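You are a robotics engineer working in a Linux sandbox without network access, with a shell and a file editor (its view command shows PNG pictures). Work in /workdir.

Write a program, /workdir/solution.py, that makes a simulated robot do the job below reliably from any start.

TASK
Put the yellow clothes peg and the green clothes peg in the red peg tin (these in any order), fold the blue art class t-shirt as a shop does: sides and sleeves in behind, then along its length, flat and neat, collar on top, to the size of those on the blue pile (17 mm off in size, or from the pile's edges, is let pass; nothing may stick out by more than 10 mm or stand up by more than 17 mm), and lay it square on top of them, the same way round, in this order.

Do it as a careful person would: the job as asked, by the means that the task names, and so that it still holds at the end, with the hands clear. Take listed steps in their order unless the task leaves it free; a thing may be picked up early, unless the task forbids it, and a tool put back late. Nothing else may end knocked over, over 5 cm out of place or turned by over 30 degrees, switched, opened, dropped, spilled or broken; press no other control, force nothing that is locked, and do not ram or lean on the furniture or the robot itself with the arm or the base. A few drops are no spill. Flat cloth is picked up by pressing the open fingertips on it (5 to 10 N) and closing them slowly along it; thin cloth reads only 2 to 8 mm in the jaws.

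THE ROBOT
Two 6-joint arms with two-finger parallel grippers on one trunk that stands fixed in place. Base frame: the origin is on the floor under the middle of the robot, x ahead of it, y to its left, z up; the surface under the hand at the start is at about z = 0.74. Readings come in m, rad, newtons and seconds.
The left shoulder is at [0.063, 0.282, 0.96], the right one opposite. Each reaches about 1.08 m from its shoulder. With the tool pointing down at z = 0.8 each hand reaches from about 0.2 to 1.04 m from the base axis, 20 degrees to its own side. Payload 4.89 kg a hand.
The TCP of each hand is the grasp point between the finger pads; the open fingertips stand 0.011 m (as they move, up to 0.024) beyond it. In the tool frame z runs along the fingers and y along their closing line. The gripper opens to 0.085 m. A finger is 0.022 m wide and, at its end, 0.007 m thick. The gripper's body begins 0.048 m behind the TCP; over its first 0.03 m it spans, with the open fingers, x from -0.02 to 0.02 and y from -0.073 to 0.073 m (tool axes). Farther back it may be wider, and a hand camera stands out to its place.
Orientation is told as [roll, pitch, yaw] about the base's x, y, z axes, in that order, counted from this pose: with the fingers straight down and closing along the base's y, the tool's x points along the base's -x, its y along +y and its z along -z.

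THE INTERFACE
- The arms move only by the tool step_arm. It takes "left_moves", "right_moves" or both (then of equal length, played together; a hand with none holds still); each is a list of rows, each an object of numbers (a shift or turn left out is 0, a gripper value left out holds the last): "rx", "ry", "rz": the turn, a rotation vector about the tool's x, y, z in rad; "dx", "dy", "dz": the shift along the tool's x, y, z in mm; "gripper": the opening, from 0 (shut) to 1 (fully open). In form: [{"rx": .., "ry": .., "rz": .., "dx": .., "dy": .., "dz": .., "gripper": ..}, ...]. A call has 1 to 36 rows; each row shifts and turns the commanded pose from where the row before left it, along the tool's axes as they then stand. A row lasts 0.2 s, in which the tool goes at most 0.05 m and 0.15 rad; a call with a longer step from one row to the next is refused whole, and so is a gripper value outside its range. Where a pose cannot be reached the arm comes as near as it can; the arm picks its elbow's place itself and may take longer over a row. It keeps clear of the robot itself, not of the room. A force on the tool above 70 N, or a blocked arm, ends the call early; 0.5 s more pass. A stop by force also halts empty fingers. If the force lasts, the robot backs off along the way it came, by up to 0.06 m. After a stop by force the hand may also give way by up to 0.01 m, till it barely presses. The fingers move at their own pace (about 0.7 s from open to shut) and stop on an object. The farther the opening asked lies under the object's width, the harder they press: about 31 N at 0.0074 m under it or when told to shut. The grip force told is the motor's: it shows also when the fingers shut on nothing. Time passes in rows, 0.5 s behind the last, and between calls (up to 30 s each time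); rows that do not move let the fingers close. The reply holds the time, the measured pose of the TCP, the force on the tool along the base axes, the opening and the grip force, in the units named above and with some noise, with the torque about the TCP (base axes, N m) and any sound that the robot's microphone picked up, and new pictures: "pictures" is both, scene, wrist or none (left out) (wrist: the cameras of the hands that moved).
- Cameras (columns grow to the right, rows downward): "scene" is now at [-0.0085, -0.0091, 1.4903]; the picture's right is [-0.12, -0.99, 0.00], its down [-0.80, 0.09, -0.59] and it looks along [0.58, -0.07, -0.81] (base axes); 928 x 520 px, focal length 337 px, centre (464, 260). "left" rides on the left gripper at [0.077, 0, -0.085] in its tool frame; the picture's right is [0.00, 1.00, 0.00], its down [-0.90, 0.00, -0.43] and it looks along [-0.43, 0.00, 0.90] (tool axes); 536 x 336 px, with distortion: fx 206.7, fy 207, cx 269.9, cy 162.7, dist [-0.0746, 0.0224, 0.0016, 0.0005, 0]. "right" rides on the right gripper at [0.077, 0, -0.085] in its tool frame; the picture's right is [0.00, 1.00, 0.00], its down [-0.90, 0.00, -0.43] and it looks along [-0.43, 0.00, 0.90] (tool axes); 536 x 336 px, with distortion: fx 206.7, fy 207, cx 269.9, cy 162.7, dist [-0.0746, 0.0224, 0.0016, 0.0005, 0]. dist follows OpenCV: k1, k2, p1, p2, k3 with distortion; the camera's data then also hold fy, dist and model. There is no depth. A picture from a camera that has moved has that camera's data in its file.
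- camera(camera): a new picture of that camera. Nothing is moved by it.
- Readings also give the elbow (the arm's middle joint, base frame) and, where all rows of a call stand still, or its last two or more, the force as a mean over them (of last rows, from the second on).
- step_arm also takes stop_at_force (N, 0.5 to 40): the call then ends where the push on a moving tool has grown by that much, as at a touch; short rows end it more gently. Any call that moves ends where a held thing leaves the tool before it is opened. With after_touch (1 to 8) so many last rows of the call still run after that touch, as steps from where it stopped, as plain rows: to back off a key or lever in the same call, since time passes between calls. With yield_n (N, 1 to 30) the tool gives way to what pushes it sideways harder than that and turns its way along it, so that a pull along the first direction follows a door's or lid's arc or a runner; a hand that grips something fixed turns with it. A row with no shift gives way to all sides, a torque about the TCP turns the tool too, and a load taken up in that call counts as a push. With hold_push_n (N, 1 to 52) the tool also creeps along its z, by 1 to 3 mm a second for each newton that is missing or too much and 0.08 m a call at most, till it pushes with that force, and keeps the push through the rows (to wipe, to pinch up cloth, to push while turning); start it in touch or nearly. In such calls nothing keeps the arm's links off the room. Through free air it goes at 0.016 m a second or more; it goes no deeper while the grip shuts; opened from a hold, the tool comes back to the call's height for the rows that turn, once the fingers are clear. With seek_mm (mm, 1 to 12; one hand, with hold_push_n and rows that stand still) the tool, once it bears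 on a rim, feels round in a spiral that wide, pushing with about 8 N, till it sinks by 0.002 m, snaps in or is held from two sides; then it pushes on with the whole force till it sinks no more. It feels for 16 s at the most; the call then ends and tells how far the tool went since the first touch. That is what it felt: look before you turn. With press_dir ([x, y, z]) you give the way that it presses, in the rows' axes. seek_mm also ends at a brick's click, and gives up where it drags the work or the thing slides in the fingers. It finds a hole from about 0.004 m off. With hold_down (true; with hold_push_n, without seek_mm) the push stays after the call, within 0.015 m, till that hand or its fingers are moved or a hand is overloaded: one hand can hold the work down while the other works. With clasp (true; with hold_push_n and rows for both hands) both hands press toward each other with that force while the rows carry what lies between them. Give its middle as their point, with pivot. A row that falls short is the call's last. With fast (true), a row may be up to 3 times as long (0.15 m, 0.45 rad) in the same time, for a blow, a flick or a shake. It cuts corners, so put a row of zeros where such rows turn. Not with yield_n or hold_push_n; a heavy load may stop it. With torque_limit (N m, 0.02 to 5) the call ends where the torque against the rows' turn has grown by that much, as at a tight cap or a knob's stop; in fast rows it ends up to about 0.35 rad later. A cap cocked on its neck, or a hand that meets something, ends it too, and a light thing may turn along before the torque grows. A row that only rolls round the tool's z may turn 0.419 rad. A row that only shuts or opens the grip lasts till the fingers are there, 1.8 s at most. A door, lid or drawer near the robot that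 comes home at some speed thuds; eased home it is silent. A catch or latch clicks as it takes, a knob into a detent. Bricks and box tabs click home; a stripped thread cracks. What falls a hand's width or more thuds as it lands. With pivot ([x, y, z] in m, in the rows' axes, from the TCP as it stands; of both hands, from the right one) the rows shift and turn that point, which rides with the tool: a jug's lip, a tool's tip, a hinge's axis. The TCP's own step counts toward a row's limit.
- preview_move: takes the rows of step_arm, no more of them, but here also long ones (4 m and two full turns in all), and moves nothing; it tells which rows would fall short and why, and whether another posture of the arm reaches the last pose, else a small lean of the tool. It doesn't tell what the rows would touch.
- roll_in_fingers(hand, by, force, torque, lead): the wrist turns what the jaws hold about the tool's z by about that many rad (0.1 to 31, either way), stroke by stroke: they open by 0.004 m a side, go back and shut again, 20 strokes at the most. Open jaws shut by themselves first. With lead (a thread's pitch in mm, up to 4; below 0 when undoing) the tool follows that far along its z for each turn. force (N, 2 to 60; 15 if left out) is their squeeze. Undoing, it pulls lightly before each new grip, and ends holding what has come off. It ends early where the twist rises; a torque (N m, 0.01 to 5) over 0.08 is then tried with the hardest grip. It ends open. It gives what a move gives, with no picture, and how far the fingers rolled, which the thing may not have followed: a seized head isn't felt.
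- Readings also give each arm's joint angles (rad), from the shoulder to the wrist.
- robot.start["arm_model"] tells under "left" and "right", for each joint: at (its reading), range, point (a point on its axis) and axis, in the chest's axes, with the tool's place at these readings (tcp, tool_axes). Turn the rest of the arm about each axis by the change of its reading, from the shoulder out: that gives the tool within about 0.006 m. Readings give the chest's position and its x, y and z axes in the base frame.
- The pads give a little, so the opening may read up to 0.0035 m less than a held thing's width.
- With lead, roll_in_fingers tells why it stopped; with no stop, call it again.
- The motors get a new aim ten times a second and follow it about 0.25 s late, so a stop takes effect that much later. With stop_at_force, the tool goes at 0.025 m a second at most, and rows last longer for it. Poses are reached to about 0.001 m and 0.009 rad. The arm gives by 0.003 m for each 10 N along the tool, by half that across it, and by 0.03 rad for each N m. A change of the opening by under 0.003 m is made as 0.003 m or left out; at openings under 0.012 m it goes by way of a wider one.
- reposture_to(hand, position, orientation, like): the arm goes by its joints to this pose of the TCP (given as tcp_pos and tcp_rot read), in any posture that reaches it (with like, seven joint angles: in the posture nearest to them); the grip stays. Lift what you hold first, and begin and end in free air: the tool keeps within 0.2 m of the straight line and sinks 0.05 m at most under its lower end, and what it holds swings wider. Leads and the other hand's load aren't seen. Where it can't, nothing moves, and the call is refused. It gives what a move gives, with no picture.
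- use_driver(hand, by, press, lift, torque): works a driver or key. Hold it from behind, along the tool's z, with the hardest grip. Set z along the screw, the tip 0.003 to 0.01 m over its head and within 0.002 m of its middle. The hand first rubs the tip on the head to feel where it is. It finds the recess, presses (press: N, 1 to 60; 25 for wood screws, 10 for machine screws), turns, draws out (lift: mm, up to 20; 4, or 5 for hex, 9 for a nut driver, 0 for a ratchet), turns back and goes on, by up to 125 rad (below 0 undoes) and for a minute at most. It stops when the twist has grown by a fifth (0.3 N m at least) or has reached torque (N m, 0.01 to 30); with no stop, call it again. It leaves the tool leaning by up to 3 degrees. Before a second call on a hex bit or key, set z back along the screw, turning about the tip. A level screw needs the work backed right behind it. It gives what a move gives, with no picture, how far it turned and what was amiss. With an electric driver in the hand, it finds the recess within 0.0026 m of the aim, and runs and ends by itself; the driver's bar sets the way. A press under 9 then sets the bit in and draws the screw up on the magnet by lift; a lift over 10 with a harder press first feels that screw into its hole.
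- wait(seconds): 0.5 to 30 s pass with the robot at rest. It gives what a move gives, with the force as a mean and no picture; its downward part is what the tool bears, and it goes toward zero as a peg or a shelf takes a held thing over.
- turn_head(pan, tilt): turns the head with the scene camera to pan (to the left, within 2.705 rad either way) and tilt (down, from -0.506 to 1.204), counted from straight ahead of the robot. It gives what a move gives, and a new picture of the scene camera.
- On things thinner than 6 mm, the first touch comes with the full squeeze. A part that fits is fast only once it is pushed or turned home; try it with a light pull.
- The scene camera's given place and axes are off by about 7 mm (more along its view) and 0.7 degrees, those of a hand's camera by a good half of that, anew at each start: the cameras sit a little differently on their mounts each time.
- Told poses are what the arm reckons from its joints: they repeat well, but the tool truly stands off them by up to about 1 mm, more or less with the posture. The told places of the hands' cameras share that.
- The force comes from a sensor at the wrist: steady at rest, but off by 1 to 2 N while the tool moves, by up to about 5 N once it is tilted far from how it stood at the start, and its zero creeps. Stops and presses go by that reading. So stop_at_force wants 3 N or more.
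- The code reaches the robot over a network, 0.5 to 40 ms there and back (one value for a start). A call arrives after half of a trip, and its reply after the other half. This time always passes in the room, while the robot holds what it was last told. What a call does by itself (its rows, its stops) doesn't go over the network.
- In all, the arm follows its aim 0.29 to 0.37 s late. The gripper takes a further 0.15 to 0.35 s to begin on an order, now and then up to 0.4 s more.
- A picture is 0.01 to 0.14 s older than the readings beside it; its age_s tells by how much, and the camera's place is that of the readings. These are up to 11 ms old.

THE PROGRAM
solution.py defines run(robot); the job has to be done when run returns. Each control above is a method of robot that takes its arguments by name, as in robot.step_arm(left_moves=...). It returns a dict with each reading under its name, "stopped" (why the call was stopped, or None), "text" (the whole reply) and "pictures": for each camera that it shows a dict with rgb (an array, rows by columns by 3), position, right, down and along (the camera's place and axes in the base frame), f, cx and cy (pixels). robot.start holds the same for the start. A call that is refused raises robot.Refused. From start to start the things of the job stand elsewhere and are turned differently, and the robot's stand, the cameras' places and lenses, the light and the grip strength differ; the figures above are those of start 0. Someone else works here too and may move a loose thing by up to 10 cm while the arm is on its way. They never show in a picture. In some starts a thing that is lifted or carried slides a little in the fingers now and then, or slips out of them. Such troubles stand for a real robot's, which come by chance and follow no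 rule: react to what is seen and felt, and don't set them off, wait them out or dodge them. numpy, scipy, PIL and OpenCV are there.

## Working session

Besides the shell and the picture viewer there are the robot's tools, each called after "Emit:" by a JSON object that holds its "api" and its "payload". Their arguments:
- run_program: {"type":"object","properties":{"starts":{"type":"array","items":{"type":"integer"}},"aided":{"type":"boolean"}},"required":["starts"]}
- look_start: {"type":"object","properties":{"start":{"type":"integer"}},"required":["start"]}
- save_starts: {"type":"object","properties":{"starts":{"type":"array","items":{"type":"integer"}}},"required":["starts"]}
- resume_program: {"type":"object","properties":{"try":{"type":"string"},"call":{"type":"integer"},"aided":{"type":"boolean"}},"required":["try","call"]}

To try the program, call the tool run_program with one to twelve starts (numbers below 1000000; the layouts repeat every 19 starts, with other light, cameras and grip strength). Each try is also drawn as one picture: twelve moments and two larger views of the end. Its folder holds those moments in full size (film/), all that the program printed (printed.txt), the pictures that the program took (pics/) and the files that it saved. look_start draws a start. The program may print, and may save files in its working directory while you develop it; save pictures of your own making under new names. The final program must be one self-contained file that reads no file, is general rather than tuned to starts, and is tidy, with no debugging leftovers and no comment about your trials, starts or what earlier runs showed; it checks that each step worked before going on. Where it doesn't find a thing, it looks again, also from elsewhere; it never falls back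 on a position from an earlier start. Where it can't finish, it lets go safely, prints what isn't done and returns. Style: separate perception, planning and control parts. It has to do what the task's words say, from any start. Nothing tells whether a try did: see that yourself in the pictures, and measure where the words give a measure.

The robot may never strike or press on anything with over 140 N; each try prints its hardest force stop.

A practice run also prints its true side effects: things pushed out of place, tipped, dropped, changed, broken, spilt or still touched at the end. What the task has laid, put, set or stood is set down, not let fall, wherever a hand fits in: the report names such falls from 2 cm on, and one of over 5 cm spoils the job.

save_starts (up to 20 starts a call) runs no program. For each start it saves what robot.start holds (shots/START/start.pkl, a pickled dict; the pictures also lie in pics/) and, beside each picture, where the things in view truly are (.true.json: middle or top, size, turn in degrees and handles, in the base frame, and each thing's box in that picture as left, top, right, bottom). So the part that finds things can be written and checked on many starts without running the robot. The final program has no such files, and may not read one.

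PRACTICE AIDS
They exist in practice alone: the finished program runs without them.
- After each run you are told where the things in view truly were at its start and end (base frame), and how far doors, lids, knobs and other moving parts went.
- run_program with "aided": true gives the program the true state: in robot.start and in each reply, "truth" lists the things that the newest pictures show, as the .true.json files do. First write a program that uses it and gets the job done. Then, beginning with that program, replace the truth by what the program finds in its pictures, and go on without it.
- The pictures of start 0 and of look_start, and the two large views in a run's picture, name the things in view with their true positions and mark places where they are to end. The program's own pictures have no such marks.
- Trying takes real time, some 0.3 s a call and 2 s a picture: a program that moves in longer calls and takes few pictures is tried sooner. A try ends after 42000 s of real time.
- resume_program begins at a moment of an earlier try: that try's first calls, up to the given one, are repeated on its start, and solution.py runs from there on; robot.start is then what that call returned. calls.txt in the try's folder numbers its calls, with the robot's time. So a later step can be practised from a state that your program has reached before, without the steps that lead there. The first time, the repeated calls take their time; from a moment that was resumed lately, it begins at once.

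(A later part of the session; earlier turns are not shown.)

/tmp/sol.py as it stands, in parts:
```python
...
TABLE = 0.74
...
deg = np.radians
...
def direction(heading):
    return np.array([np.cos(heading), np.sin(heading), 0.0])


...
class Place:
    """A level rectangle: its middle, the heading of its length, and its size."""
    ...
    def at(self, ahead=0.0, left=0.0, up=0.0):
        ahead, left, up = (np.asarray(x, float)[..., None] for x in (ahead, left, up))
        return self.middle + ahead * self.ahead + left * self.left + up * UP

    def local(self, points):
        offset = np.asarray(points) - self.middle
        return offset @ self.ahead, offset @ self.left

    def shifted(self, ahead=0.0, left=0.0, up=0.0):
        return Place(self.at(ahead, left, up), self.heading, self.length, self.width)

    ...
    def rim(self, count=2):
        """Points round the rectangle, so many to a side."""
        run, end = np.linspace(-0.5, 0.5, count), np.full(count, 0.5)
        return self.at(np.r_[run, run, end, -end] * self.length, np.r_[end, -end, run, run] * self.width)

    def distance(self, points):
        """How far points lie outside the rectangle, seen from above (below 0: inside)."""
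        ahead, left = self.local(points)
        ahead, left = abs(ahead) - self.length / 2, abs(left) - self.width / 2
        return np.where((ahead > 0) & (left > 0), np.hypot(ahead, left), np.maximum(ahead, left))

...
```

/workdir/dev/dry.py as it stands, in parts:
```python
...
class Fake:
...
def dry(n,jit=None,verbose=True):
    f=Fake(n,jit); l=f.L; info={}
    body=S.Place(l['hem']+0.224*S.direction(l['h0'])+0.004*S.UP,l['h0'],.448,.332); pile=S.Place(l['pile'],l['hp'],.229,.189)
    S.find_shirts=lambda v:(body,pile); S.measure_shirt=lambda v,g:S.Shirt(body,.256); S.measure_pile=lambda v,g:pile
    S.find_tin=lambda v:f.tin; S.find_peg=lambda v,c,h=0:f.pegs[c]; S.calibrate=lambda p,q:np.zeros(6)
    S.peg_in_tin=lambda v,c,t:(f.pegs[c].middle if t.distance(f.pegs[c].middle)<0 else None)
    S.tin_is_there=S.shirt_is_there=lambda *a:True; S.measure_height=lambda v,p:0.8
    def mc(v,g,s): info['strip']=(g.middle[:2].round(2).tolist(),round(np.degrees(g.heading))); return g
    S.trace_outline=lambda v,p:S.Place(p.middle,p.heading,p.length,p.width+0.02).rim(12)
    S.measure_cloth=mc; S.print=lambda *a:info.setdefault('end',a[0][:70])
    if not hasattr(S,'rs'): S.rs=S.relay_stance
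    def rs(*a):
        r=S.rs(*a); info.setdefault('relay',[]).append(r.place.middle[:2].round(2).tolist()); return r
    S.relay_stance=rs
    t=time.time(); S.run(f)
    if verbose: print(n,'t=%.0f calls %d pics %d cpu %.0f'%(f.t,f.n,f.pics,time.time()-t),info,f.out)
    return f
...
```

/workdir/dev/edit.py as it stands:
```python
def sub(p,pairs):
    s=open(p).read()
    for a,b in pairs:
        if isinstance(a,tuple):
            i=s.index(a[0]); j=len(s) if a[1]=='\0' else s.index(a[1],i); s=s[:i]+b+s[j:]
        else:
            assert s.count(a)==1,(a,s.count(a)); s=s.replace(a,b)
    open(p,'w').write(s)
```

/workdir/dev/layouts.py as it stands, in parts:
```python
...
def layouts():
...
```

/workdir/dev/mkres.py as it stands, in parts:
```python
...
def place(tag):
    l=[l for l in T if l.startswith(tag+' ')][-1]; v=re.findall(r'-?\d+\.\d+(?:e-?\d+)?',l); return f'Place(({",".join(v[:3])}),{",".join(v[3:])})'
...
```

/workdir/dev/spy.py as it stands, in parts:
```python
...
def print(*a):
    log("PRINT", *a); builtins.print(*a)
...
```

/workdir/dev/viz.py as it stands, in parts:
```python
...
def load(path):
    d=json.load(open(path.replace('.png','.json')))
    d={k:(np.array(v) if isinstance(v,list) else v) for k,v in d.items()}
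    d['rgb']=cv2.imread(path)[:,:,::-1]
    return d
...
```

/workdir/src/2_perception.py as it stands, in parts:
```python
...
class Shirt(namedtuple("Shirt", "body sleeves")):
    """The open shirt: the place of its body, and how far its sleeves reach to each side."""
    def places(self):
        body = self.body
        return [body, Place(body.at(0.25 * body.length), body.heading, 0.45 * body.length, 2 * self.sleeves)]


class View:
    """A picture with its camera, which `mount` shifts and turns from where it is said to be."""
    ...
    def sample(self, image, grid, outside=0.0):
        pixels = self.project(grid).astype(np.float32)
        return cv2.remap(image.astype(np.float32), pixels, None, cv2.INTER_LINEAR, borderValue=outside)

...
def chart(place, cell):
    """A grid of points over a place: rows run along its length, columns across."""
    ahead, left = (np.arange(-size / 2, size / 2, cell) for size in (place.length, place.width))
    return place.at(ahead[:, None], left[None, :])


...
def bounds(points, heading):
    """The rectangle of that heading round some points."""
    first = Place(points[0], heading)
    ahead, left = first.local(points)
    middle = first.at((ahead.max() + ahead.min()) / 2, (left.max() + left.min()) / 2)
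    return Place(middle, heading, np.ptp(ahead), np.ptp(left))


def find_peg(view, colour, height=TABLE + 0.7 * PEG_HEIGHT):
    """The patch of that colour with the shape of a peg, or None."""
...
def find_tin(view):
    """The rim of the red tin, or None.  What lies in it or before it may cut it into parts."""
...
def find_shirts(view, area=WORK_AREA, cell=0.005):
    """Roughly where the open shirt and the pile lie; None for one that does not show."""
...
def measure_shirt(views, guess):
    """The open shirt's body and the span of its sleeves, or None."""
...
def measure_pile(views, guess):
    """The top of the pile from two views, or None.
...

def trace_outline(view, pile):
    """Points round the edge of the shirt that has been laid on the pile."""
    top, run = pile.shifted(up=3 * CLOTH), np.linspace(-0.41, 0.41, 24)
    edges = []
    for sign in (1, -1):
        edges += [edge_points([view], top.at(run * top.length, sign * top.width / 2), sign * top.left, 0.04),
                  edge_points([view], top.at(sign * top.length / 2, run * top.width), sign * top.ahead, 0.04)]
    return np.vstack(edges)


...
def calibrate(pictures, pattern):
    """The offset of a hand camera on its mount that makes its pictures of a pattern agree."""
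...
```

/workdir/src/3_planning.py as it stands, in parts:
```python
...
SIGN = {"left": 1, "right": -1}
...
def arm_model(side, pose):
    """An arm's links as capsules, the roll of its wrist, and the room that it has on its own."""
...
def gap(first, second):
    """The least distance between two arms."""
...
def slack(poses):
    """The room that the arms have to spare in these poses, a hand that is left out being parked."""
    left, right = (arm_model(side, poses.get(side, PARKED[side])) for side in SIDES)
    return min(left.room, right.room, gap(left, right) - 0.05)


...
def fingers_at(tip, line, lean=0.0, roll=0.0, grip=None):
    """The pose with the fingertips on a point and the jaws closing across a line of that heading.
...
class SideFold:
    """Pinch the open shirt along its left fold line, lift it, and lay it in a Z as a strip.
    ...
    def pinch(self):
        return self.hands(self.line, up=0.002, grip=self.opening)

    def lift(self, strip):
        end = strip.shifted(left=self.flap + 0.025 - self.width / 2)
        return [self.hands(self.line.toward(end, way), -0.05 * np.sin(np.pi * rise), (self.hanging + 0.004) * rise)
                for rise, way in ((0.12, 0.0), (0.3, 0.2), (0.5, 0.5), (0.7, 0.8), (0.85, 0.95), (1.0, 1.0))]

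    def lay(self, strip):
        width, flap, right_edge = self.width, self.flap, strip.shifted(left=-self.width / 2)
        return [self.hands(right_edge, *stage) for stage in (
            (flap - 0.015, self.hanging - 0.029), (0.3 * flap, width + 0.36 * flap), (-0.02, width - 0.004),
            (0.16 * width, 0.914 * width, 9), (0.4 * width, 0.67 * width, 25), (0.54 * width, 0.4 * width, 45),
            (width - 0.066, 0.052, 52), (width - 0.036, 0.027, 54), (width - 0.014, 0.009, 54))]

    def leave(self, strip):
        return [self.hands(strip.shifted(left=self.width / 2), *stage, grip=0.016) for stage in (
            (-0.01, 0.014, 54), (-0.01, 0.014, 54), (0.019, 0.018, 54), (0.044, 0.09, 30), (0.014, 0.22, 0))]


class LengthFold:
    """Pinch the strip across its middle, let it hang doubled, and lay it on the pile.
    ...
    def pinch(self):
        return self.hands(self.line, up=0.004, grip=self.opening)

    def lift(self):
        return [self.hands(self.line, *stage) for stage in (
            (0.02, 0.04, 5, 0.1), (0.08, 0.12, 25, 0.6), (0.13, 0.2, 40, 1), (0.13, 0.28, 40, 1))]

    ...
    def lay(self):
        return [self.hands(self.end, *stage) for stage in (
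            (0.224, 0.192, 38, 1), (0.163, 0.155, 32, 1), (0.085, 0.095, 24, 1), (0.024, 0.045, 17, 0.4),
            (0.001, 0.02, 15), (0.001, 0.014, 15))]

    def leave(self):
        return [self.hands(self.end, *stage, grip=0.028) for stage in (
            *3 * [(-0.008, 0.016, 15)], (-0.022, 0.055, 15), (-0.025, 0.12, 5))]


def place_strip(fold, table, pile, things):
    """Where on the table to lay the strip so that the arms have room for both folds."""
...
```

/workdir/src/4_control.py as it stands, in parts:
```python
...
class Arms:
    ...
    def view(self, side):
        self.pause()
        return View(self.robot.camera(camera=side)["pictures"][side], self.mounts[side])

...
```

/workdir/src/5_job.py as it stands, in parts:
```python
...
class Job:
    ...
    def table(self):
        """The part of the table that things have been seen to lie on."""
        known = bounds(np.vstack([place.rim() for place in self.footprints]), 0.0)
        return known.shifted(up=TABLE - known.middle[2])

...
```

View /workdir/runs/030_start1054/film.png

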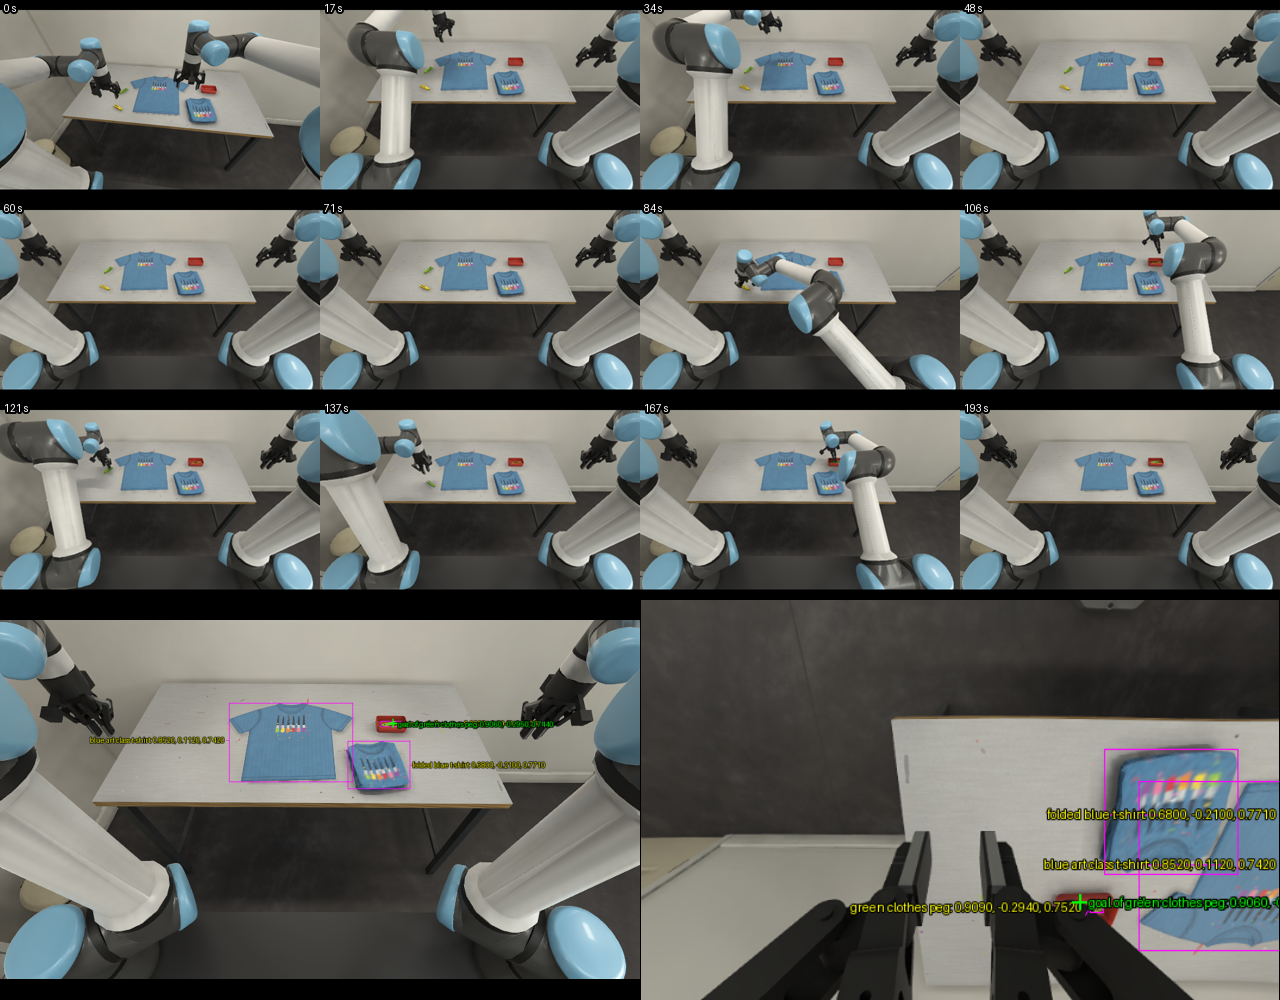

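```bash
cd /workdir && ls runs/030_start1054/pics/*.png | xargs -n1 basename | tr '\n' ' '; echo; cat dev/layouts.py; for d in runs/*; do n=${d##*start}; if [ $((n % 19)) -eq 9 ] || [ $((n % 19)) -eq 8 ] || [ $((n % 19)) -eq 7 ]; then [ -f $d/log.txt ] && echo $d $((n%19)) $(grep -h "^STRIP" $d/log.txt | head -1) $(grep -c "NOTE" $d/log.txt); fi; done
```

```text
000_left.png 000_right.png 000_scene.png 002_scene.png 005_left.png 009_left.png 013_left.png 017_right.png 020_right.png 024_right.png 028_left.png 032_right.png 035_scene.png 038_right.png 042_right.png 045_scene.png 048_right.png 051_scene.png 053_scene.png 057_right.png 060_right.png 069_right.png 080_right.png 083_scene.png 086_left.png 089_left.png 104_right.png 108_right.png 116_right.png 126_right.png 130_left.png 133_right.png 
import json
def layouts():
    out=[]
    for s in range(19):
        things={}
        for c in ['scene','left','right']:
            for th in json.load(open(f'shots/{s}/pics/000_{c}.true.json'))['things']:
                things[(th['name'],tuple(th.get('centre',th.get('top'))))]=th
        d={}
        for th in things.values():
            if 'own_corners' in th:
                oc=np.array(th['own_corners']); d['hem']=(oc[0]+oc[1])/2; d['hem'][2]=0.74; d['h0']=np.arctan2(*(np.array(th['neck'])-d['hem'])[[1,0]])
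            elif th['name'].startswith('folded') and th['centre'][2]>0.76:
                d['pile']=V(*th['centre'][:2],0.782); d['hp']=np.radians(th['yaw']+90)
            elif th['name']=='peg tin': d['tin']=V(*th['top'])
            elif 'peg' in th['name'] and 'clothes' in th['name']: d[th['name'].split()[0]]=(V(*th['centre']),np.radians(th['yaw']))
        out.append(d)
    return out
runs/015_start9 9 2
runs/016_start7 7 STRIP [0.7777, 0.1533, 0.748] 0.5376 0.4412 0.1822 0
runs/016_start8 8 STRIP [0.7777, 0.1322, 0.748] 0.7016 0.4419 0.181 0
runs/016_start9 9 STRIP [0.769, 0.1421, 0.748] 0.6912 0.4371 0.1793 0
runs/019_start7 7 STRIP [0.7586, 0.0901, 0.748] 0.7191 0.4412 0.175 0
runs/019_start8 8 STRIP [0.7962, 0.1366, 0.748] 0.3665 0.4385 0.1705 0
runs/019_start9 9 STRIP [0.787, 0.1196, 0.748] 0.3386 0.4383 0.1799 0
runs/025_start1014 7 STRIP [0.7802, 0.1344, 0.748] 0.3386 0.4376 0.1757 0
runs/025_start1015 8 STRIP [0.7985, 0.1374, 0.748] 0.3665 0.4388 0.1734 0
runs/025_start1016 9 STRIP [0.7918, 0.1289, 0.748] 0.3595 0.4404 0.175 0
runs/026_start1016 9 0
runs/027_start1033 7 STRIP [0.7823, 0.1363, 0.748] 0.3595 0.4432 0.1809 0
runs/027_start1034 8 STRIP [0.7961, 0.1369, 0.748] 0.3595 0.4383 0.1718 0
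runs/027_start1035 9 STRIP [0.7945, 0.1258, 0.748] 0.3595 0.4442 0.181 0
```

```bash
cd /workdir && cat > dev/plan1054.py <<'EOF'
import sys,glob,types,time; sys.path.insert(0,'dev')
from viz import *
S=types.ModuleType('S'); exec(''.join(open(f).read() for f in sorted(glob.glob('src/*.py'))),S.__dict__)
d='runs/030_start1054/pics/'; P=lambda n:load(glob.glob(d+'%03d_*.png'%n)[0])
body,pile=S.find_shirts(S.View(P(2)))
pat=S.Place(body.at(0.08,up=S.CLOTH),body.heading,0.2,0.24)
M=dict(left=S.calibrate([P(n) for n in (5,9,13)],pat),right=S.calibrate([P(n) for n in (17,20,24)],pat))
b=body.shifted(up=S.TABLE+S.CLOTH-body.middle[2])
sh=S.measure_shirt([S.View(P(28),M['left']),S.View(P(32),M['right'])],b)
pile=S.measure_pile([S.View(P(n),M['right']) for n in (38,42)],S.find_shirts(S.View(P(35)))[1])
tin=S.find_tin(S.View(P(126),M['right']))
pegs=[S.find_peg(S.View(P(51)),'yellow'),S.find_peg(S.View(P(53)),'green')]
sh2=S.measure_shirt([S.View(P(130),M['left']),S.View(P(133),M['right'])],sh.body)
show=lambda t,p:print(t,p.middle.round(3),round(np.degrees(p.heading),1),round(p.length,4),round(p.width,4))
show('shirt',sh.body);show('shirt2',sh2.body);print(sh.sleeves,sh2.sleeves);show('pile',pile);show('tin',tin)
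fp=[*sh.places(),*sh2.places(),pile,tin,*pegs]
known=S.bounds(np.vstack([p.rim() for p in fp]),0.0); table=known.shifted(up=S.TABLE-known.middle[2]); show('table',table)
print('near edge',table.middle[0]-table.length/2)
fold=S.SideFold(sh2,pile)
if __name__=='__main__':
    try: show('strip',S.place_strip(fold,table,pile,[pile,tin]))
    except S.Trouble as t: print(t)
    def detail(strip):
        second=S.LengthFold(strip,pile)
        st=fold.leave(strip)[2:]+fold.lay(strip)[::2]+fold.lift(strip)[1::2]+[second.pinch()]+second.lift()
        r=[]
        for p in st:
            l,rr=(S.arm_model(s,p[s]) for s in S.SIDES); r.append((l.room,rr.room,S.gap(l,rr)-0.05))
        return np.array(r)
    res=[]
    for h in range(0,71,5):
        best=None
        for x in np.arange(0.74,0.86,0.005):
            for y in np.arange(0.02,0.3,0.01):
                s=S.Place((x,y,S.TABLE),np.radians(h),fold.length,fold.width); o=s.rim(12)
                if table.distance(o).max()<0.01 and min(t.distance(o).min() for t in (pile,tin))>0.04 and table.distance(o).max()>0.0:
                    r=detail(s)
                    if best is None or r.min()>best[0]: best=(r.min(),x,y,np.unravel_index(r.argmin(),r.shape),r.min(0))
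        print(h,best and (round(best[0],4),round(best[1],3),round(best[2],3),[int(k) for k in best[3]],best[4].round(3)))
EOF
time python dev/plan1054.py
```

```text
shirt [0.844 0.111 0.744] 2.0 0.4451 0.3308
shirt2 [0.844 0.111 0.744] 2.0 0.4452 0.331
0.25590939318523925 0.2560458968969802
pile [ 0.679 -0.209  0.782] 8.4 0.2286 0.1898
tin [ 0.906 -0.295  0.775] 90.0 0.118 0.07
table [0.812 0.041 0.74 ] 0.0 0.5195 0.7902
near edge 0.5523076354799077
there is no room to fold the t-shirt
0 (np.float64(-0.0295), np.float64(0.77), np.float64(0.03), [0, 1], array([-0.013, -0.03 , -0.027]))
5 (np.float64(-0.0159), np.float64(0.775), np.float64(0.05), [0, 1], array([-0.011, -0.016, -0.01 ]))
10 (np.float64(-0.0098), np.float64(0.78), np.float64(0.07), [4, 0], array([-0.01 , -0.001,  0.004]))
15 (np.float64(-0.0038), np.float64(0.785), np.float64(0.11), [0, 1], array([ 0.   , -0.004,  0.005]))
20 (np.float64(0.0053), np.float64(0.785), np.float64(0.13), [11, 2], array([0.006, 0.015, 0.005]))
25 (np.float64(0.0053), np.float64(0.785), np.float64(0.14), [11, 2], array([0.007, 0.014, 0.005]))
30 (np.float64(0.0011), np.float64(0.785), np.float64(0.13), [4, 0], array([0.001, 0.002, 0.005]))
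35 (np.float64(-0.1587), np.float64(0.78), np.float64(0.13), [15, 1], array([ 0.005, -0.159,  0.005]))
40 (np.float64(-0.1776), np.float64(0.775), np.float64(0.14), [15, 1], array([ 0.013, -0.178,  0.005]))
45 (np.float64(-0.1916), np.float64(0.765), np.float64(0.15), [15, 1], array([ 0.026, -0.192,  0.005]))
50 (np.float64(-0.205), np.float64(0.755), np.float64(0.16), [15, 1], array([ 0.039, -0.205,  0.005]))
55 (np.float64(-0.2177), np.float64(0.745), np.float64(0.17), [15, 1], array([ 0.053, -0.218,  0.005]))
60 (np.float64(-0.2291), np.float64(0.74), np.float64(0.17), [15, 1], array([ 0.06 , -0.229,  0.005]))
65 (np.float64(-0.2583), np.float64(0.74), np.float64(0.2), [15, 1], array([ 0.071, -0.258,  0.005]))
70 (np.float64(-0.2716), np.float64(0.74), np.float64(0.2), [15, 1], array([ 0.074, -0.272,  0.005]))
real	0m22.262s
user	0m21.570s
sys	0m0.309s
```

```bash
cd /workdir && nproc && cat > /tmp/lay.py <<'EOF'
import sys,glob,types,pickle; sys.path.insert(0,'dev')
from viz import *
S=types.ModuleType('S'); exec(''.join(open(f).read() for f in sorted(glob.glob('src/*.py'))),S.__dict__)
V=lambda *a:np.array(a,float)
exec(open('dev/layouts.py').read()); L=layouts()
for n,l in enumerate(L):
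    t=l['tin']; v=S.View(load(f'shots/{n}/pics/000_scene.png'))
    xs=np.arange(t[0]-0.5,t[0]-0.25,0.002); E=[]
    for y in np.arange(t[1]+0.2,t[1]+0.6,0.02):
        g=np.stack([xs,np.full_like(xs,y),np.full_like(xs,0.74)],-1)[None]
        p=v.sample(v.rgb.mean(2),g)[0]; d=p[4:]-p[:-4]
        E.append(xs[2:-2][d.argmax()])
    pile=S.Place(l['pile'],l['hp'],.229,.189)
    f=lambda p:np.round((p-t)[:2],3).tolist()
    print(n,'tin',t[:2],'edge %.3f'%(np.median(E)-t[0]),'pile near %.3f'%(pile.rim()[:,0].min()-t[0]),'hem',f(l['hem']),'%.0f'%np.degrees(l['h0']),'pile',f(l['pile']),'%.0f'%np.degrees(l['hp']),'pegs',f(l['yellow'][0]),f(l['green'][0]))
EOF
python /tmp/lay.py
```

```text
2
0 tin [ 0.71  -0.445] edge -0.392 pile near -0.343 hem [-0.334, 0.382] 6 pile [-0.216, 0.056] 8 pegs [-0.17, 0.808] [-0.214, 0.6]
1 tin [ 0.81  -0.445] edge -0.404 pile near -0.348 hem [-0.334, 0.382] 6 pile [-0.226, 0.077] -5 pegs [-0.32, 0.764] [-0.163, 0.664]
2 tin [ 0.81  -0.345] edge -0.384 pile near -0.328 hem [-0.307, 0.36] 8 pile [-0.199, 0.049] 10 pegs [-0.186, 0.735] [-0.027, 0.76]
3 tin [ 0.86  -0.295] edge -0.410 pile near -0.352 hem [-0.306, 0.374] 5 pile [-0.233, -0.012] -3 pegs [-0.326, 0.708] [-0.044, 0.748]
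4 tin [ 0.86  -0.395] edge -0.376 pile near -0.357 hem [-0.334, 0.382] 6 pile [-0.238, -0.01] -3 pegs [-0.217, 0.643] [-0.108, 0.735]
5 tin [ 0.81  -0.245] edge -0.376 pile near -0.355 hem [-0.283, 0.389] 8 pile [-0.23, 0.058] -7 pegs [-0.181, 0.811] [0.051, 0.731]
6 tin [ 0.81  -0.245] edge -0.390 pile near -0.356 hem [-0.279, 0.378] 6 pile [-0.231, -0.017] 7 pegs [-0.238, 0.688] [-0.05, 0.789]
7 tin [ 0.91  -0.345] edge -0.373 pile near -0.356 hem [-0.342, 0.359] 9 pile [-0.234, 0.089] -5 pegs [-0.233, 0.653] [-0.172, 0.777]
8 tin [ 0.91  -0.395] edge -0.378 pile near -0.354 hem [-0.334, 0.382] 6 pile [-0.219, 0.053] 15 pegs [-0.26, 0.636] [-0.122, 0.705]
9 tin [ 0.91  -0.295] edge -0.402 pile near -0.357 hem [-0.289, 0.398] 2 pile [-0.23, 0.085] 8 pegs [-0.274, 0.677] [-0.095, 0.693]
10 tin [ 0.81  -0.395] edge -0.388 pile near -0.349 hem [-0.334, 0.382] 6 pile [-0.224, 0.082] 7 pegs [-0.276, 0.773] [-0.313, 0.62]
11 tin [ 0.81  -0.345] edge -0.376 pile near -0.352 hem [-0.334, 0.381] 6 pile [-0.228, 0.013] -6 pegs [-0.31, 0.6] [-0.174, 0.621]
12 tin [ 0.71  -0.295] edge -0.380 pile near -0.342 hem [-0.364, 0.382] 6 pile [-0.213, 0.062] -10 pegs [-0.119, 0.653] [-0.081, 0.761]
13 tin [ 0.86  -0.245] edge -0.402 pile near -0.363 hem [-0.324, 0.382] 4 pile [-0.242, 0.015] 4 pegs [-0.242, 0.672] [-0.083, 0.7]
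14 tin [ 0.76  -0.395] edge -0.376 pile near -0.339 hem [-0.277, 0.372] 6 pile [-0.22, 0.021] 3 pegs [-0.296, 0.735] [-0.187, 0.684]
15 tin [ 0.76  -0.445] edge -0.387 pile near -0.329 hem [-0.334, 0.382] 6 pile [-0.211, -0.032] -2 pegs [-0.308, 0.68] [-0.139, 0.7]
16 tin [ 0.86  -0.345] edge -0.400 pile near -0.353 hem [-0.334, 0.381] 6 pile [-0.217, -0.023] 16 pegs [-0.298, 0.695] [-0.122, 0.757]
17 tin [ 0.86  -0.345] edge -0.388 pile near -0.323 hem [-0.298, 0.37] 5 pile [-0.202, 0.03] 4 pegs [-0.182, 0.719] [-0.019, 0.749]
18 tin [ 0.86  -0.245] edge -0.375 pile near -0.354 hem [-0.334, 0.381] 6 pile [-0.219, 0.007] -15 pegs [-0.226, 0.643] [-0.116, 0.752]
```

```bash
cd /workdir && cat > dev/mc.py <<'EOF'
# usage: mc.py COUNT seed tin_x...   dry runs on recombined layouts
import sys; sys.path.insert(0,'dev')
import dry as D, numpy as np, time
S=D.S; base=list(D.L)
def sample(r,xs):
    while True:
        t=np.array([r.choice(xs),r.choice([-0.245,-0.295,-0.345,-0.395,-0.445]),0.744]); a,b=base[r.integers(19)],base[r.integers(19)]
        mv=lambda p,l:np.r_[(p-l['tin']+t)[:2]+r.uniform(-0.006,0.006,2),p[2]]
        l=dict(tin=t,hem=mv(a['hem'],a),h0=a['h0']+r.uniform(-.03,.03),pile=mv(b['pile'],b),hp=b['hp'],**{c:(mv(a[c][0],a),r.uniform(-3,3)) for c in S.PEGS})
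        sh=S.Shirt(S.Place(l['hem']+0.224*S.direction(l['h0']),l['h0'],.448,.332),.256); pile=S.Place(l['pile'],l['hp'],.229,.189)
        if min(p.distance(pile.rim(8)).min() for p in sh.places())>0.025: return l
if __name__=='__main__':
    r=np.random.default_rng(int(sys.argv[2])); xs=[float(x) for x in sys.argv[3:]]; bad=0
    for k in range(int(sys.argv[1])):
        D.L[0]=l=sample(r,xs); t=time.time(); f=D.dry(0,verbose=False); ok=f.info['end'].startswith('Done'); worst=min([float(o.split()[-1]) for o in f.out],default=0)
        if not ok or worst<-0.008:
            bad+=1; print(k,'tin',l['tin'][:2],'hem',l['hem'][:2].round(3),'pile',l['pile'][:2].round(3),round(np.degrees(l['hp'])),f.info,f.out,'cpu %.0f'%(time.time()-t),flush=True)
    print('bad',bad,'of',sys.argv[1])
EOF
python - <<'EOF'
import sys; sys.path.insert(0,'dev')
from edit import sub
if 'f.info' not in open('dev/dry.py').read(): sub('dev/dry.py',[("l=f.L; info={}","l=f.L; f.info=info={}")])
EOF
export OMP_NUM_THREADS=1 OPENBLAS_NUM_THREADS=1; (timeout 560 python dev/mc.py 50 1 0.91 > /tmp/mc1.txt 2>&1 &  timeout 560 python dev/mc.py 60 2 0.71 0.76 0.81 0.86 > /tmp/mc2.txt 2>&1; wait); cut -c1-260 /tmp/mc1.txt /tmp/mc2.txt
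```

```text
0 tin [ 0.91  -0.345] hem [0.617 0.059] pile [ 0.689 -0.32 ] 3 {'relay': [[0.59, -0.16]], 'end': 'Stopped, as there is no room to fold the t-shirt.  Not done: fold the '} [] cpu 4
1 tin [ 0.91  -0.445] hem [ 0.573 -0.064] pile [ 0.689 -0.428] 3 {'relay': [[0.68, 0.17]], 'end': 'Stopped, as there is no room to fold the t-shirt.  Not done: fold the '} [] cpu 3
2 tin [ 0.91  -0.245] hem [0.583 0.133] pile [ 0.68  -0.192] -7 {'relay': [[0.64, 0.38], [0.64, 0.38]], 'end': 'Stopped, as there is no room to fold the t-shirt.  Not done: fold the '} [] cpu 3
7 tin [ 0.91  -0.345] hem [0.615 0.02 ] pile [ 0.689 -0.322] 3 {'relay': [[0.61, 0.26], [0.61, 0.26]], 'end': 'Stopped, as there is no room to fold the t-shirt.  Not done: fold the '} [] cpu 6
8 tin [ 0.91  -0.345] hem [0.627 0.03 ] pile [ 0.709 -0.295] 10 {'relay': [[0.68, 0.33], [0.76, 0.27]], 'end': 'Stopped, as there is no room to fold the t-shirt.  Not done: fold the '} [] cpu 7
10 tin [ 0.91  -0.245] hem [0.573 0.141] pile [ 0.683 -0.164] 8 {'relay': [[0.64, 0.38], [0.64, 0.38]], 'end': 'Stopped, as there is no room to fold the t-shirt.  Not done: fold the '} [] cpu 4
12 tin [ 0.91  -0.395] hem [0.621 0.009] pile [ 0.697 -0.34 ] 8 {'relay': [[0.63, 0.25]], 'end': 'Stopped, as there is no room to fold the t-shirt.  Not done: fold the '} [] cpu 3
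13 tin [ 0.91  -0.245] hem [0.577 0.14 ] pile [ 0.691 -0.265] 16 {'relay': [[0.78, -0.07], [0.78, -0.07]], 'end': 'Stopped, as there is no room to fold the t-shirt.  Not done: fold the '} [] cpu 6
15 tin [ 0.91  -0.295] hem [0.576 0.088] pile [ 0.686 -0.272] 3 {'relay': [[0.62, 0.39]], 'end': 'Stopped, as there is no room to fold the t-shirt.  Not done: fold the '} [] cpu 5
16 tin [ 0.91  -0.395] hem [ 0.582 -0.018] pile [ 0.687 -0.388] -15 {'relay': [[0.65, 0.23], [0.65, 0.21]], 'strip': ([0.79, 0.13], 20), 'end': 'Done: the pegs are in the tin and the t-shirt lies folded on the pile.'} ['call 72 move/move_cloth -0.001', 'call 8
19 tin [ 0.91  -0.445] hem [ 0.628 -0.056] pile [ 0.692 -0.386] 15 {'relay': [[0.68, 0.19], [0.68, 0.19]], 'end': 'Stopped, as there is no room to fold the t-shirt.  Not done: fold the '} [] cpu 8
21 tin [ 0.91  -0.395] hem [ 0.59  -0.017] pile [ 0.695 -0.43 ] -2 {'relay': [[0.64, 0.23]], 'end': 'Stopped, as there is no room to fold the t-shirt.  Not done: fold the '} [] cpu 4
22 tin [ 0.91  -0.445] hem [ 0.627 -0.058] pile [ 0.691 -0.439] -15 {'relay': [[0.7, 0.18], [0.7, 0.18]], 'strip': ([0.8, 0.14], 20), 'end': 'Done: the pegs are in the tin and the t-shirt lies folded on the pile.'} ['call 71 move/move_cloth -0.001', 'call 72 m
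23 tin [ 0.91  -0.445] hem [ 0.632 -0.054] pile [ 0.698 -0.478] -2 {'relay': [[0.7, 0.18], [0.7, 0.18]], 'end': 'Stopped, as there is no room to fold the t-shirt.  Not done: fold the '} [] cpu 11
24 tin [ 0.91  -0.245] hem [0.581 0.139] pile [ 0.689 -0.233] -15 {'relay': [[0.77, -0.07], [0.77, -0.07]], 'end': 'Stopped, as there is no room to fold the t-shirt.  Not done: fold the '} [] cpu 5
30 tin [ 0.91  -0.295] hem [0.599 0.082] pile [ 0.709 -0.245] 10 {'relay': [[0.7, 0.32]], 'end': 'Stopped, as there is no room to fold the t-shirt.  Not done: fold the '} [] cpu 6
31 tin [ 0.91  -0.445] hem [ 0.6   -0.082] pile [ 0.694 -0.435] -15 {'relay': [[0.7, 0.18], [0.7, 0.16]], 'end': 'Stopped, as there is no room to fold the t-shirt.  Not done: fold the '} [] cpu 8
32 tin [ 0.91  -0.395] hem [ 0.608 -0.027] pile [ 0.696 -0.343] 15 {'relay': [[0.66, 0.22], [0.66, 0.22]], 'end': 'Stopped, as there is no room to fold the t-shirt.  Not done: fold the '} [] cpu 5
33 tin [ 0.91  -0.445] hem [ 0.576 -0.065] pile [ 0.676 -0.386] -7 {'end': 'Stopped, as there is no room to fold the t-shirt.  Not done: fold the '} [] cpu 2
34 tin [ 0.91  -0.245] hem [0.623 0.154] pile [ 0.682 -0.263] 7 {'relay': [[0.8, -0.07], [0.8, -0.07]], 'end': 'Stopped, as there is no room to fold the t-shirt.  Not done: fold the '} [] cpu 7
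36 tin [ 0.91  -0.345] hem [0.637 0.032] pile [ 0.697 -0.287] 8 {'relay': [[0.59, 0.28], [0.59, 0.26]], 'end': 'Stopped, as there is no room to fold the t-shirt.  Not done: fold the '} [] cpu 7
37 tin [ 0.91  -0.445] hem [ 0.609 -0.072] pile [ 0.688 -0.365] 7 {'relay': [[0.7, 0.18]], 'end': 'Stopped, as there is no room to fold the t-shirt.  Not done: fold the '} [] cpu 4
38 tin [ 0.91  -0.395] hem [ 0.604 -0.026] pile [ 0.7   -0.427] -2 {'relay': [[0.67, 0.21]], 'strip': ([0.79, 0.13], 20), 'end': 'Done: the pegs are in the tin and the t-shirt lies folded on the pile.'} ['call 73 move/move_cloth -0.114', 'call 74 move/move_clo
39 tin [ 0.91  -0.395] hem [ 0.575 -0.01 ] pile [ 0.7   -0.429] -2 {'relay': [[0.64, 0.23]], 'end': 'Stopped, as there is no room to fold the t-shirt.  Not done: fold the '} [] cpu 5
41 tin [ 0.91  -0.345] hem [0.579 0.042] pile [ 0.687 -0.34 ] -15 {'relay': [[0.59, 0.28], [0.59, 0.28]], 'strip': ([0.79, 0.14], 20), 'end': 'Done: the pegs are in the tin and the t-shirt lies folded on the pile.'} ['call 83 move/move_cloth -0.108', 'call 84 
44 tin [ 0.91  -0.245] hem [0.586 0.14 ] pile [ 0.684 -0.17 ] -5 {'relay': [[0.64, 0.38], [0.64, 0.38]], 'end': 'Stopped, as there is no room to fold the t-shirt.  Not done: fold the '} [] cpu 3
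47 tin [ 0.91  -0.395] hem [ 0.565 -0.039] pile [ 0.701 -0.423] -2 {'relay': [[0.66, 0.22]], 'strip': ([0.76, 0.08], 40), 'end': 'Done: the pegs are in the tin and the t-shirt lies folded on the pile.'} ['call 73 move/move_cloth -0.113', 'call 74 move/move_clo
48 tin [ 0.91  -0.445] hem [ 0.573 -0.061] pile [ 0.68  -0.368] 7 {'relay': [[0.68, 0.2]], 'end': 'Stopped, as there is no room to fold the t-shirt.  Not done: fold the '} [] cpu 3
bad 28 of 50
7 tin [ 0.81  -0.445] hem [ 0.47  -0.067] pile [ 0.594 -0.443] -15 {'strip': ([0.69, 0.06], 50), 'end': 'Done: the pegs are in the tin and the t-shirt lies folded on the pile.'} ['call 63 move/move_cloth -0.103', 'call 64 move/move_cloth -0.098'] cpu 3
39 tin [ 0.71  -0.445] hem [ 0.38  -0.065] pile [ 0.491 -0.467] 16 {'strip': ([0.59, 0.05], 50), 'end': 'Done: the pegs are in the tin and the t-shirt lies folded on the pile.'} ['call 64 move/move_cloth -0.008', 'call 65 move/fold_onto_pile -0.017'] cpu 3
44 tin [ 0.81  -0.445] hem [ 0.472 -0.066] pile [ 0.586 -0.442] -15 {'strip': ([0.69, -0.0], 50), 'end': 'Done: the pegs are in the tin and the t-shirt lies folded on the pile.'} ['call 63 move/move_cloth -0.097', 'call 64 move/move_cloth -0.071'] cpu 2
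45 tin [ 0.71  -0.245] hem [0.38  0.132] pile [ 0.483 -0.165] -5 {'relay': [[0.44, 0.38]], 'end': 'Stopped, as there is no room to fold the t-shirt.  Not done: fold the '} [] cpu 4
52 tin [ 0.71  -0.245] hem [0.371 0.112] pile [ 0.483 -0.185] -7 {'relay': [[0.44, 0.38]], 'end': 'Stopped, as there is no room to fold the t-shirt.  Not done: fold the '} [] cpu 3
bad 5 of 60
```

```bash
cd /workdir && cat > /tmp/lim.py <<'EOF'
import sys; sys.path.insert(0,'dev')
import dry as D, numpy as np
S=D.S; deg=S.deg
def poses(f,place,ahead=0,up=0,roll=0,hanging=0):
    return {side:S.fingers_at(place.at(ahead,sign*f.SPREAD,up),place.heading-sign*np.pi/2,f.LEAN+hanging*f.MORE_LEAN,-sign*deg(roll)) for side,sign in S.SIGN.items()}
def parts(p):
    l,r=(S.arm_model(s,p[s]) for s in S.SIDES); return np.round(1000*np.array([l.room,r.room,S.gap(l,r)-0.05])).astype(int).tolist()
strip=S.Place((0.79,0.13,0.748),deg(25),.44,.178)
for x,y,h in [(0.70,-0.427,-2),(0.687,-0.34,-15),(0.594,-0.443,-15),(0.69,-0.46,-15),(0.70,-0.478,-2),(0.491,-0.467,16),(0.47,-0.2,-15),(0.47,-0.2,16),(0.47,-0.46,-15)]:
    pile=S.Place((x,y,.782),deg(h),.229,.189); f=S.LengthFold(strip,pile); print('pile',x,y,h)
    for st in [(0.228,0.24,40,1),(0.224,0.192,38,1),(0.163,0.155,32,1),(0.085,0.095,24,1),(0.024,0.045,17,.4),(0.001,0.014,15,0),(-0.025,0.12,5,0)]:
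        rs=np.arange(-10,70,2); sl=np.array([S.slack(poses(f,f.end,st[0],st[1],r,st[3])) for r in rs]); ok=rs[sl>0]
        print('   ',st,parts(poses(f,f.end,*st)),'ok rolls',(ok.min(),ok.max()) if len(ok) else None,'best %d at %d'%(1000*sl.max(),rs[sl.argmax()]))
EOF
python /tmp/lim.py | sed 's/np.int64//g'
```

```text
pile 0.7 -0.427 -2
    (0.228, 0.24, 40, 1) [-31, 51, 11] ok rolls None best -10 at 66
    (0.224, 0.192, 38, 1) [-25, 54, 11] ok rolls None best -6 at 64
    (0.163, 0.155, 32, 1) [15, 62, 11] ok rolls ((24), (68)) best 10 at 30
    (0.085, 0.095, 24, 1) [61, 61, 11] ok rolls ((-8), (64)) best 10 at 4
    (0.024, 0.045, 17, 0.4) [78, 77, 8] ok rolls ((-10), (68)) best 7 at -6
    (0.001, 0.014, 15, 0) [75, 86, 5] ok rolls ((-10), (68)) best 5 at 0
    (-0.025, 0.12, 5, 0) [57, 90, 5] ok rolls ((-10), (68)) best 5 at 0
pile 0.687 -0.34 -15
    (0.228, 0.24, 40, 1) [0, 67, 11] ok rolls ((42), (68)) best 10 at 50
    (0.224, 0.192, 38, 1) [6, 68, 11] ok rolls ((36), (68)) best 10 at 44
    (0.163, 0.155, 32, 1) [55, 70, 11] ok rolls ((10), (68)) best 10 at 24
    (0.085, 0.095, 24, 1) [103, 74, 11] ok rolls ((-10), (68)) best 10 at 24
    (0.024, 0.045, 17, 0.4) [119, 100, 8] ok rolls ((-10), (68)) best 7 at 0
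    (0.001, 0.014, 15, 0) [128, 114, 5] ok rolls ((-10), (68)) best 5 at 0
    (-0.025, 0.12, 5, 0) [123, 116, 5] ok rolls ((-10), (68)) best 5 at 0
pile 0.594 -0.443 -15
    (0.228, 0.24, 40, 1) [-6, 53, 11] ok rolls ((46), (68)) best 10 at 58
    (0.224, 0.192, 38, 1) [0, 55, 11] ok rolls ((38), (68)) best 10 at 58
    (0.163, 0.155, 32, 1) [45, 62, 11] ok rolls ((12), (68)) best 10 at 24
    (0.085, 0.095, 24, 1) [98, 69, 11] ok rolls ((-10), (64)) best 10 at 24
    (0.024, 0.045, 17, 0.4) [123, 85, 8] ok rolls ((-10), (48)) best 7 at 0
    (0.001, 0.014, 15, 0) [125, 96, 5] ok rolls ((-10), (36)) best 5 at 0
    (-0.025, 0.12, 5, 0) [104, 99, 5] ok rolls ((-10), (32)) best 5 at -2
pile 0.69 -0.46 -15
    (0.228, 0.24, 40, 1) [-84, 56, 11] ok rolls None best -59 at 68
    (0.224, 0.192, 38, 1) [-78, 58, 11] ok rolls None best -54 at 66
    (0.163, 0.155, 32, 1) [-32, 63, 11] ok rolls None best -2 at 62
    (0.085, 0.095, 24, 1) [23, 72, 11] ok rolls ((14), (68)) best 10 at 48
    (0.024, 0.045, 17, 0.4) [51, 98, 8] ok rolls ((0), (68)) best 7 at 16
    (0.001, 0.014, 15, 0) [55, 111, 5] ok rolls ((-2), (68)) best 5 at 0
    (-0.025, 0.12, 5, 0) [35, 115, 5] ok rolls ((-4), (68)) best 5 at 0
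pile 0.7 -0.478 -2
    (0.228, 0.24, 40, 1) [-68, 50, 11] ok rolls None best -48 at 66
    (0.224, 0.192, 38, 1) [-62, 53, 11] ok rolls None best -44 at 62
    (0.163, 0.155, 32, 1) [-23, 55, 11] ok rolls None best -3 at 60
    (0.085, 0.095, 24, 1) [21, 49, 11] ok rolls ((12), (64)) best 10 at 22
    (0.024, 0.045, 17, 0.4) [36, 66, 8] ok rolls ((0), (68)) best 7 at 10
    (0.001, 0.014, 15, 0) [32, 75, 5] ok rolls ((0), (68)) best 5 at 18
    (-0.025, 0.12, 5, 0) [16, 80, 5] ok rolls ((0), (68)) best 5 at 18
pile 0.491 -0.467 16
    (0.228, 0.24, 40, 1) [101, -22, 11] ok rolls ((-10), (68)) best 10 at -6
    (0.224, 0.192, 38, 1) [109, -19, 11] ok rolls ((-10), (68)) best 10 at -6
    (0.163, 0.155, 32, 1) [125, -21, 11] ok rolls ((-10), (56)) best 10 at -6
    (0.085, 0.095, 24, 1) [139, -21, 11] ok rolls ((-10), (12)) best 10 at 6
    (0.024, 0.045, 17, 0.4) [122, -9, -37] ok rolls ((-10), (6)) best 7 at -10
    (0.001, 0.014, 15, 0) [103, -5, -61] ok rolls ((-10), (-2)) best 5 at -6
    (-0.025, 0.12, 5, 0) [93, 8, -19] ok rolls ((-10), (-2)) best 5 at -6
pile 0.47 -0.2 -15
    (0.228, 0.24, 40, 1) [105, 75, 11] ok rolls ((-10), (68)) best 10 at 54
    (0.224, 0.192, 38, 1) [104, 75, 11] ok rolls ((-10), (68)) best 10 at 54
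    (0.163, 0.155, 32, 1) [103, 54, 11] ok rolls ((-10), (58)) best 10 at -10
    (0.085, 0.095, 24, 1) [102, -9, 11] ok rolls ((-10), (20)) best 10 at -10
    (0.024, 0.045, 17, 0.4) [120, -41, 8] ok rolls ((-10), (6)) best 7 at -10
    (0.001, 0.014, 15, 0) [129, -44, 5] ok rolls ((-10), (2)) best 5 at -8
    (-0.025, 0.12, 5, 0) [123, -27, 5] ok rolls ((-10), (-4)) best 5 at -8
pile 0.47 -0.2 16
    (0.228, 0.24, 40, 1) [139, 50, 11] ok rolls ((-10), (68)) best 10 at -4
    (0.224, 0.192, 38, 1) [139, 53, 11] ok rolls ((-10), (68)) best 10 at -4
    (0.163, 0.155, 32, 1) [139, 57, 11] ok rolls ((-10), (64)) best 10 at -4
    (0.085, 0.095, 24, 1) [139, 46, 11] ok rolls ((-10), (48)) best 10 at 38
    (0.024, 0.045, 17, 0.4) [121, 60, 8] ok rolls ((-10), (32)) best 7 at 16
    (0.001, 0.014, 15, 0) [112, 32, 5] ok rolls ((-10), (20)) best 5 at -10
    (-0.025, 0.12, 5, 0) [139, 50, 5] ok rolls ((-10), (14)) best 5 at -10
pile 0.47 -0.46 -15
    (0.228, 0.24, 40, 1) [56, 41, 11] ok rolls ((14), (64)) best 10 at 28
    (0.224, 0.192, 38, 1) [63, 42, 11] ok rolls ((8), (64)) best 10 at 28
    (0.163, 0.155, 32, 1) [104, 31, 11] ok rolls ((-10), (48)) best 10 at 10
    (0.085, 0.095, 24, 1) [122, 20, 11] ok rolls ((-10), (68)) best 10 at 62
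    (0.024, 0.045, 17, 0.4) [131, 25, 8] ok rolls ((-10), (22)) best 7 at 0
    (0.001, 0.014, 15, 0) [136, -9, 5] ok rolls ((-10), (12)) best 5 at -2
    (-0.025, 0.12, 5, 0) [130, 9, -5] ok rolls ((-10), (2)) best 5 at -2
```

```bash
cd /workdir && cp -r src dev/src_v2 && cat > /tmp/e2.py <<'EOF'
import sys; sys.path.insert(0,'dev')
from edit import sub
sub('src/2_perception.py',[('def trace_outline(view, pile):','''def table_edge(view, pile, cell=0.002):
    """A spot on the table just within its near edge, before the pile; the pile if no edge shows."""
    grid = chart(Place((pile.rim()[:, 0].min() - 0.05, pile.middle[1], TABLE), 0.0, 0.14, 0.3), cell)
    brightness = np.median(view.sample(view.rgb.mean(axis=2), grid), axis=1)
    rise = brightness[4:] - brightness[:-4]
    return Place(grid[rise.argmax() + 2].mean(0)).shifted(0.015) if rise.max() > 0.3 * brightness.max() else pile


def trace_outline(view, pile):''')])
EOF
python /tmp/e2.py; cat > /tmp/edge.py <<'EOF'
import sys,glob,types,re; sys.path.insert(0,'dev')
from viz import *
S=types.ModuleType('S'); exec(''.join(open(f).read() for f in sorted(glob.glob('src/*.py'))),S.__dict__)
V=lambda *a:np.array(a,float)
exec(open('dev/layouts.py').read()); L=layouts(); ims=[]
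for d in sorted(glob.glob('runs/029_*')+glob.glob('runs/030_*')):
    n=int(d.split('start')[1]); l=L[n%19]; R=sorted(glob.glob(d+'/pics/*_right.png'))[1:]
    body=S.find_shirts(S.View(load(sorted(glob.glob(d+'/pics/*_scene.png'))[1])))[0]
    mount=S.calibrate([load(f) for f in R[:3]],S.Place(body.at(0.08,up=S.CLOTH),body.heading,0.2,0.24))
    pile=S.Place(l['pile'],l['hp'],.229,.189); vs=[S.View(load(f),mount) for f in R[4:6]]
    E=[S.table_edge(v,pile) for v in vs]
    print(n,n%19,['none' if e is pile else '%.3f'%(e.middle[0]-0.015-l['tin'][0]) for e in E],'pile near %.3f'%(pile.rim()[:,0].min()-l['tin'][0]),'cam',[round(pile.local(v.position)[0],2) for v in vs])
    if n in (1036,1054,1038,1041): ims.append(np.hstack([v.rgb[:,:,::-1] for v in vs]))
cv2.imwrite('view/a.png',cv2.resize(np.vstack(ims),None,fx=0.7,fy=0.7))
EOF
python /tmp/edge.py | sed 's/np.float64//g'
```

```text
1036 10 ['-0.383', '-0.385'] pile near -0.349 cam [(-0.06), (0.06)]
1037 11 ['-0.386', '-0.384'] pile near -0.352 cam [(-0.06), (0.05)]
1038 12 ['-0.384', '-0.386'] pile near -0.342 cam [(-0.06), (0.06)]
1039 13 ['-0.385', '-0.385'] pile near -0.363 cam [(-0.05), (0.07)]
1040 14 ['-0.385', '-0.385'] pile near -0.339 cam [(-0.06), (0.06)]
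1041 15 ['-0.387', '-0.385'] pile near -0.329 cam [(-0.06), (0.06)]
1042 16 ['-0.387', '-0.385'] pile near -0.353 cam [(-0.06), (0.07)]
1043 17 ['-0.385', '-0.385'] pile near -0.323 cam [(-0.05), (0.07)]
1044 18 ['-0.386', '-0.382'] pile near -0.354 cam [(-0.06), (0.05)]
1045 0 ['-0.385', '-0.383'] pile near -0.343 cam [(-0.06), (0.06)]
1046 1 ['-0.384', '-0.384'] pile near -0.348 cam [(-0.07), (0.05)]
1047 2 ['-0.386', '-0.386'] pile near -0.328 cam [(-0.06), (0.06)]
1048 3 ['-0.384', '-0.386'] pile near -0.352 cam [(-0.05), (0.07)]
1049 4 ['-0.387', '-0.385'] pile near -0.357 cam [(-0.06), (0.06)]
1050 5 ['-0.383', '-0.381'] pile near -0.355 cam [(-0.05), (0.07)]
1051 6 ['-0.386', '-0.382'] pile near -0.356 cam [(-0.05), (0.07)]
1052 7 ['-0.386', '-0.386'] pile near -0.356 cam [(-0.09), (0.03)]
1053 8 ['-0.386', '-0.386'] pile near -0.354 cam [(-0.06), (0.06)]
1054 9 ['-0.387', '-0.385'] pile near -0.357 cam [(-0.08), (0.04)]
1055 10 ['-0.383', '-0.381'] pile near -0.349 cam [(-0.05), (0.07)]
1056 11 ['-0.386', '-0.386'] pile near -0.352 cam [(-0.06), (0.06)]
1057 12 ['-0.384', '-0.386'] pile near -0.342 cam [(-0.07), (0.05)]
1058 13 ['-0.385', '-0.385'] pile near -0.363 cam [(-0.07), (0.05)]
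1059 14 ['-0.385', '-0.383'] pile near -0.339 cam [(-0.04), (0.08)]
```

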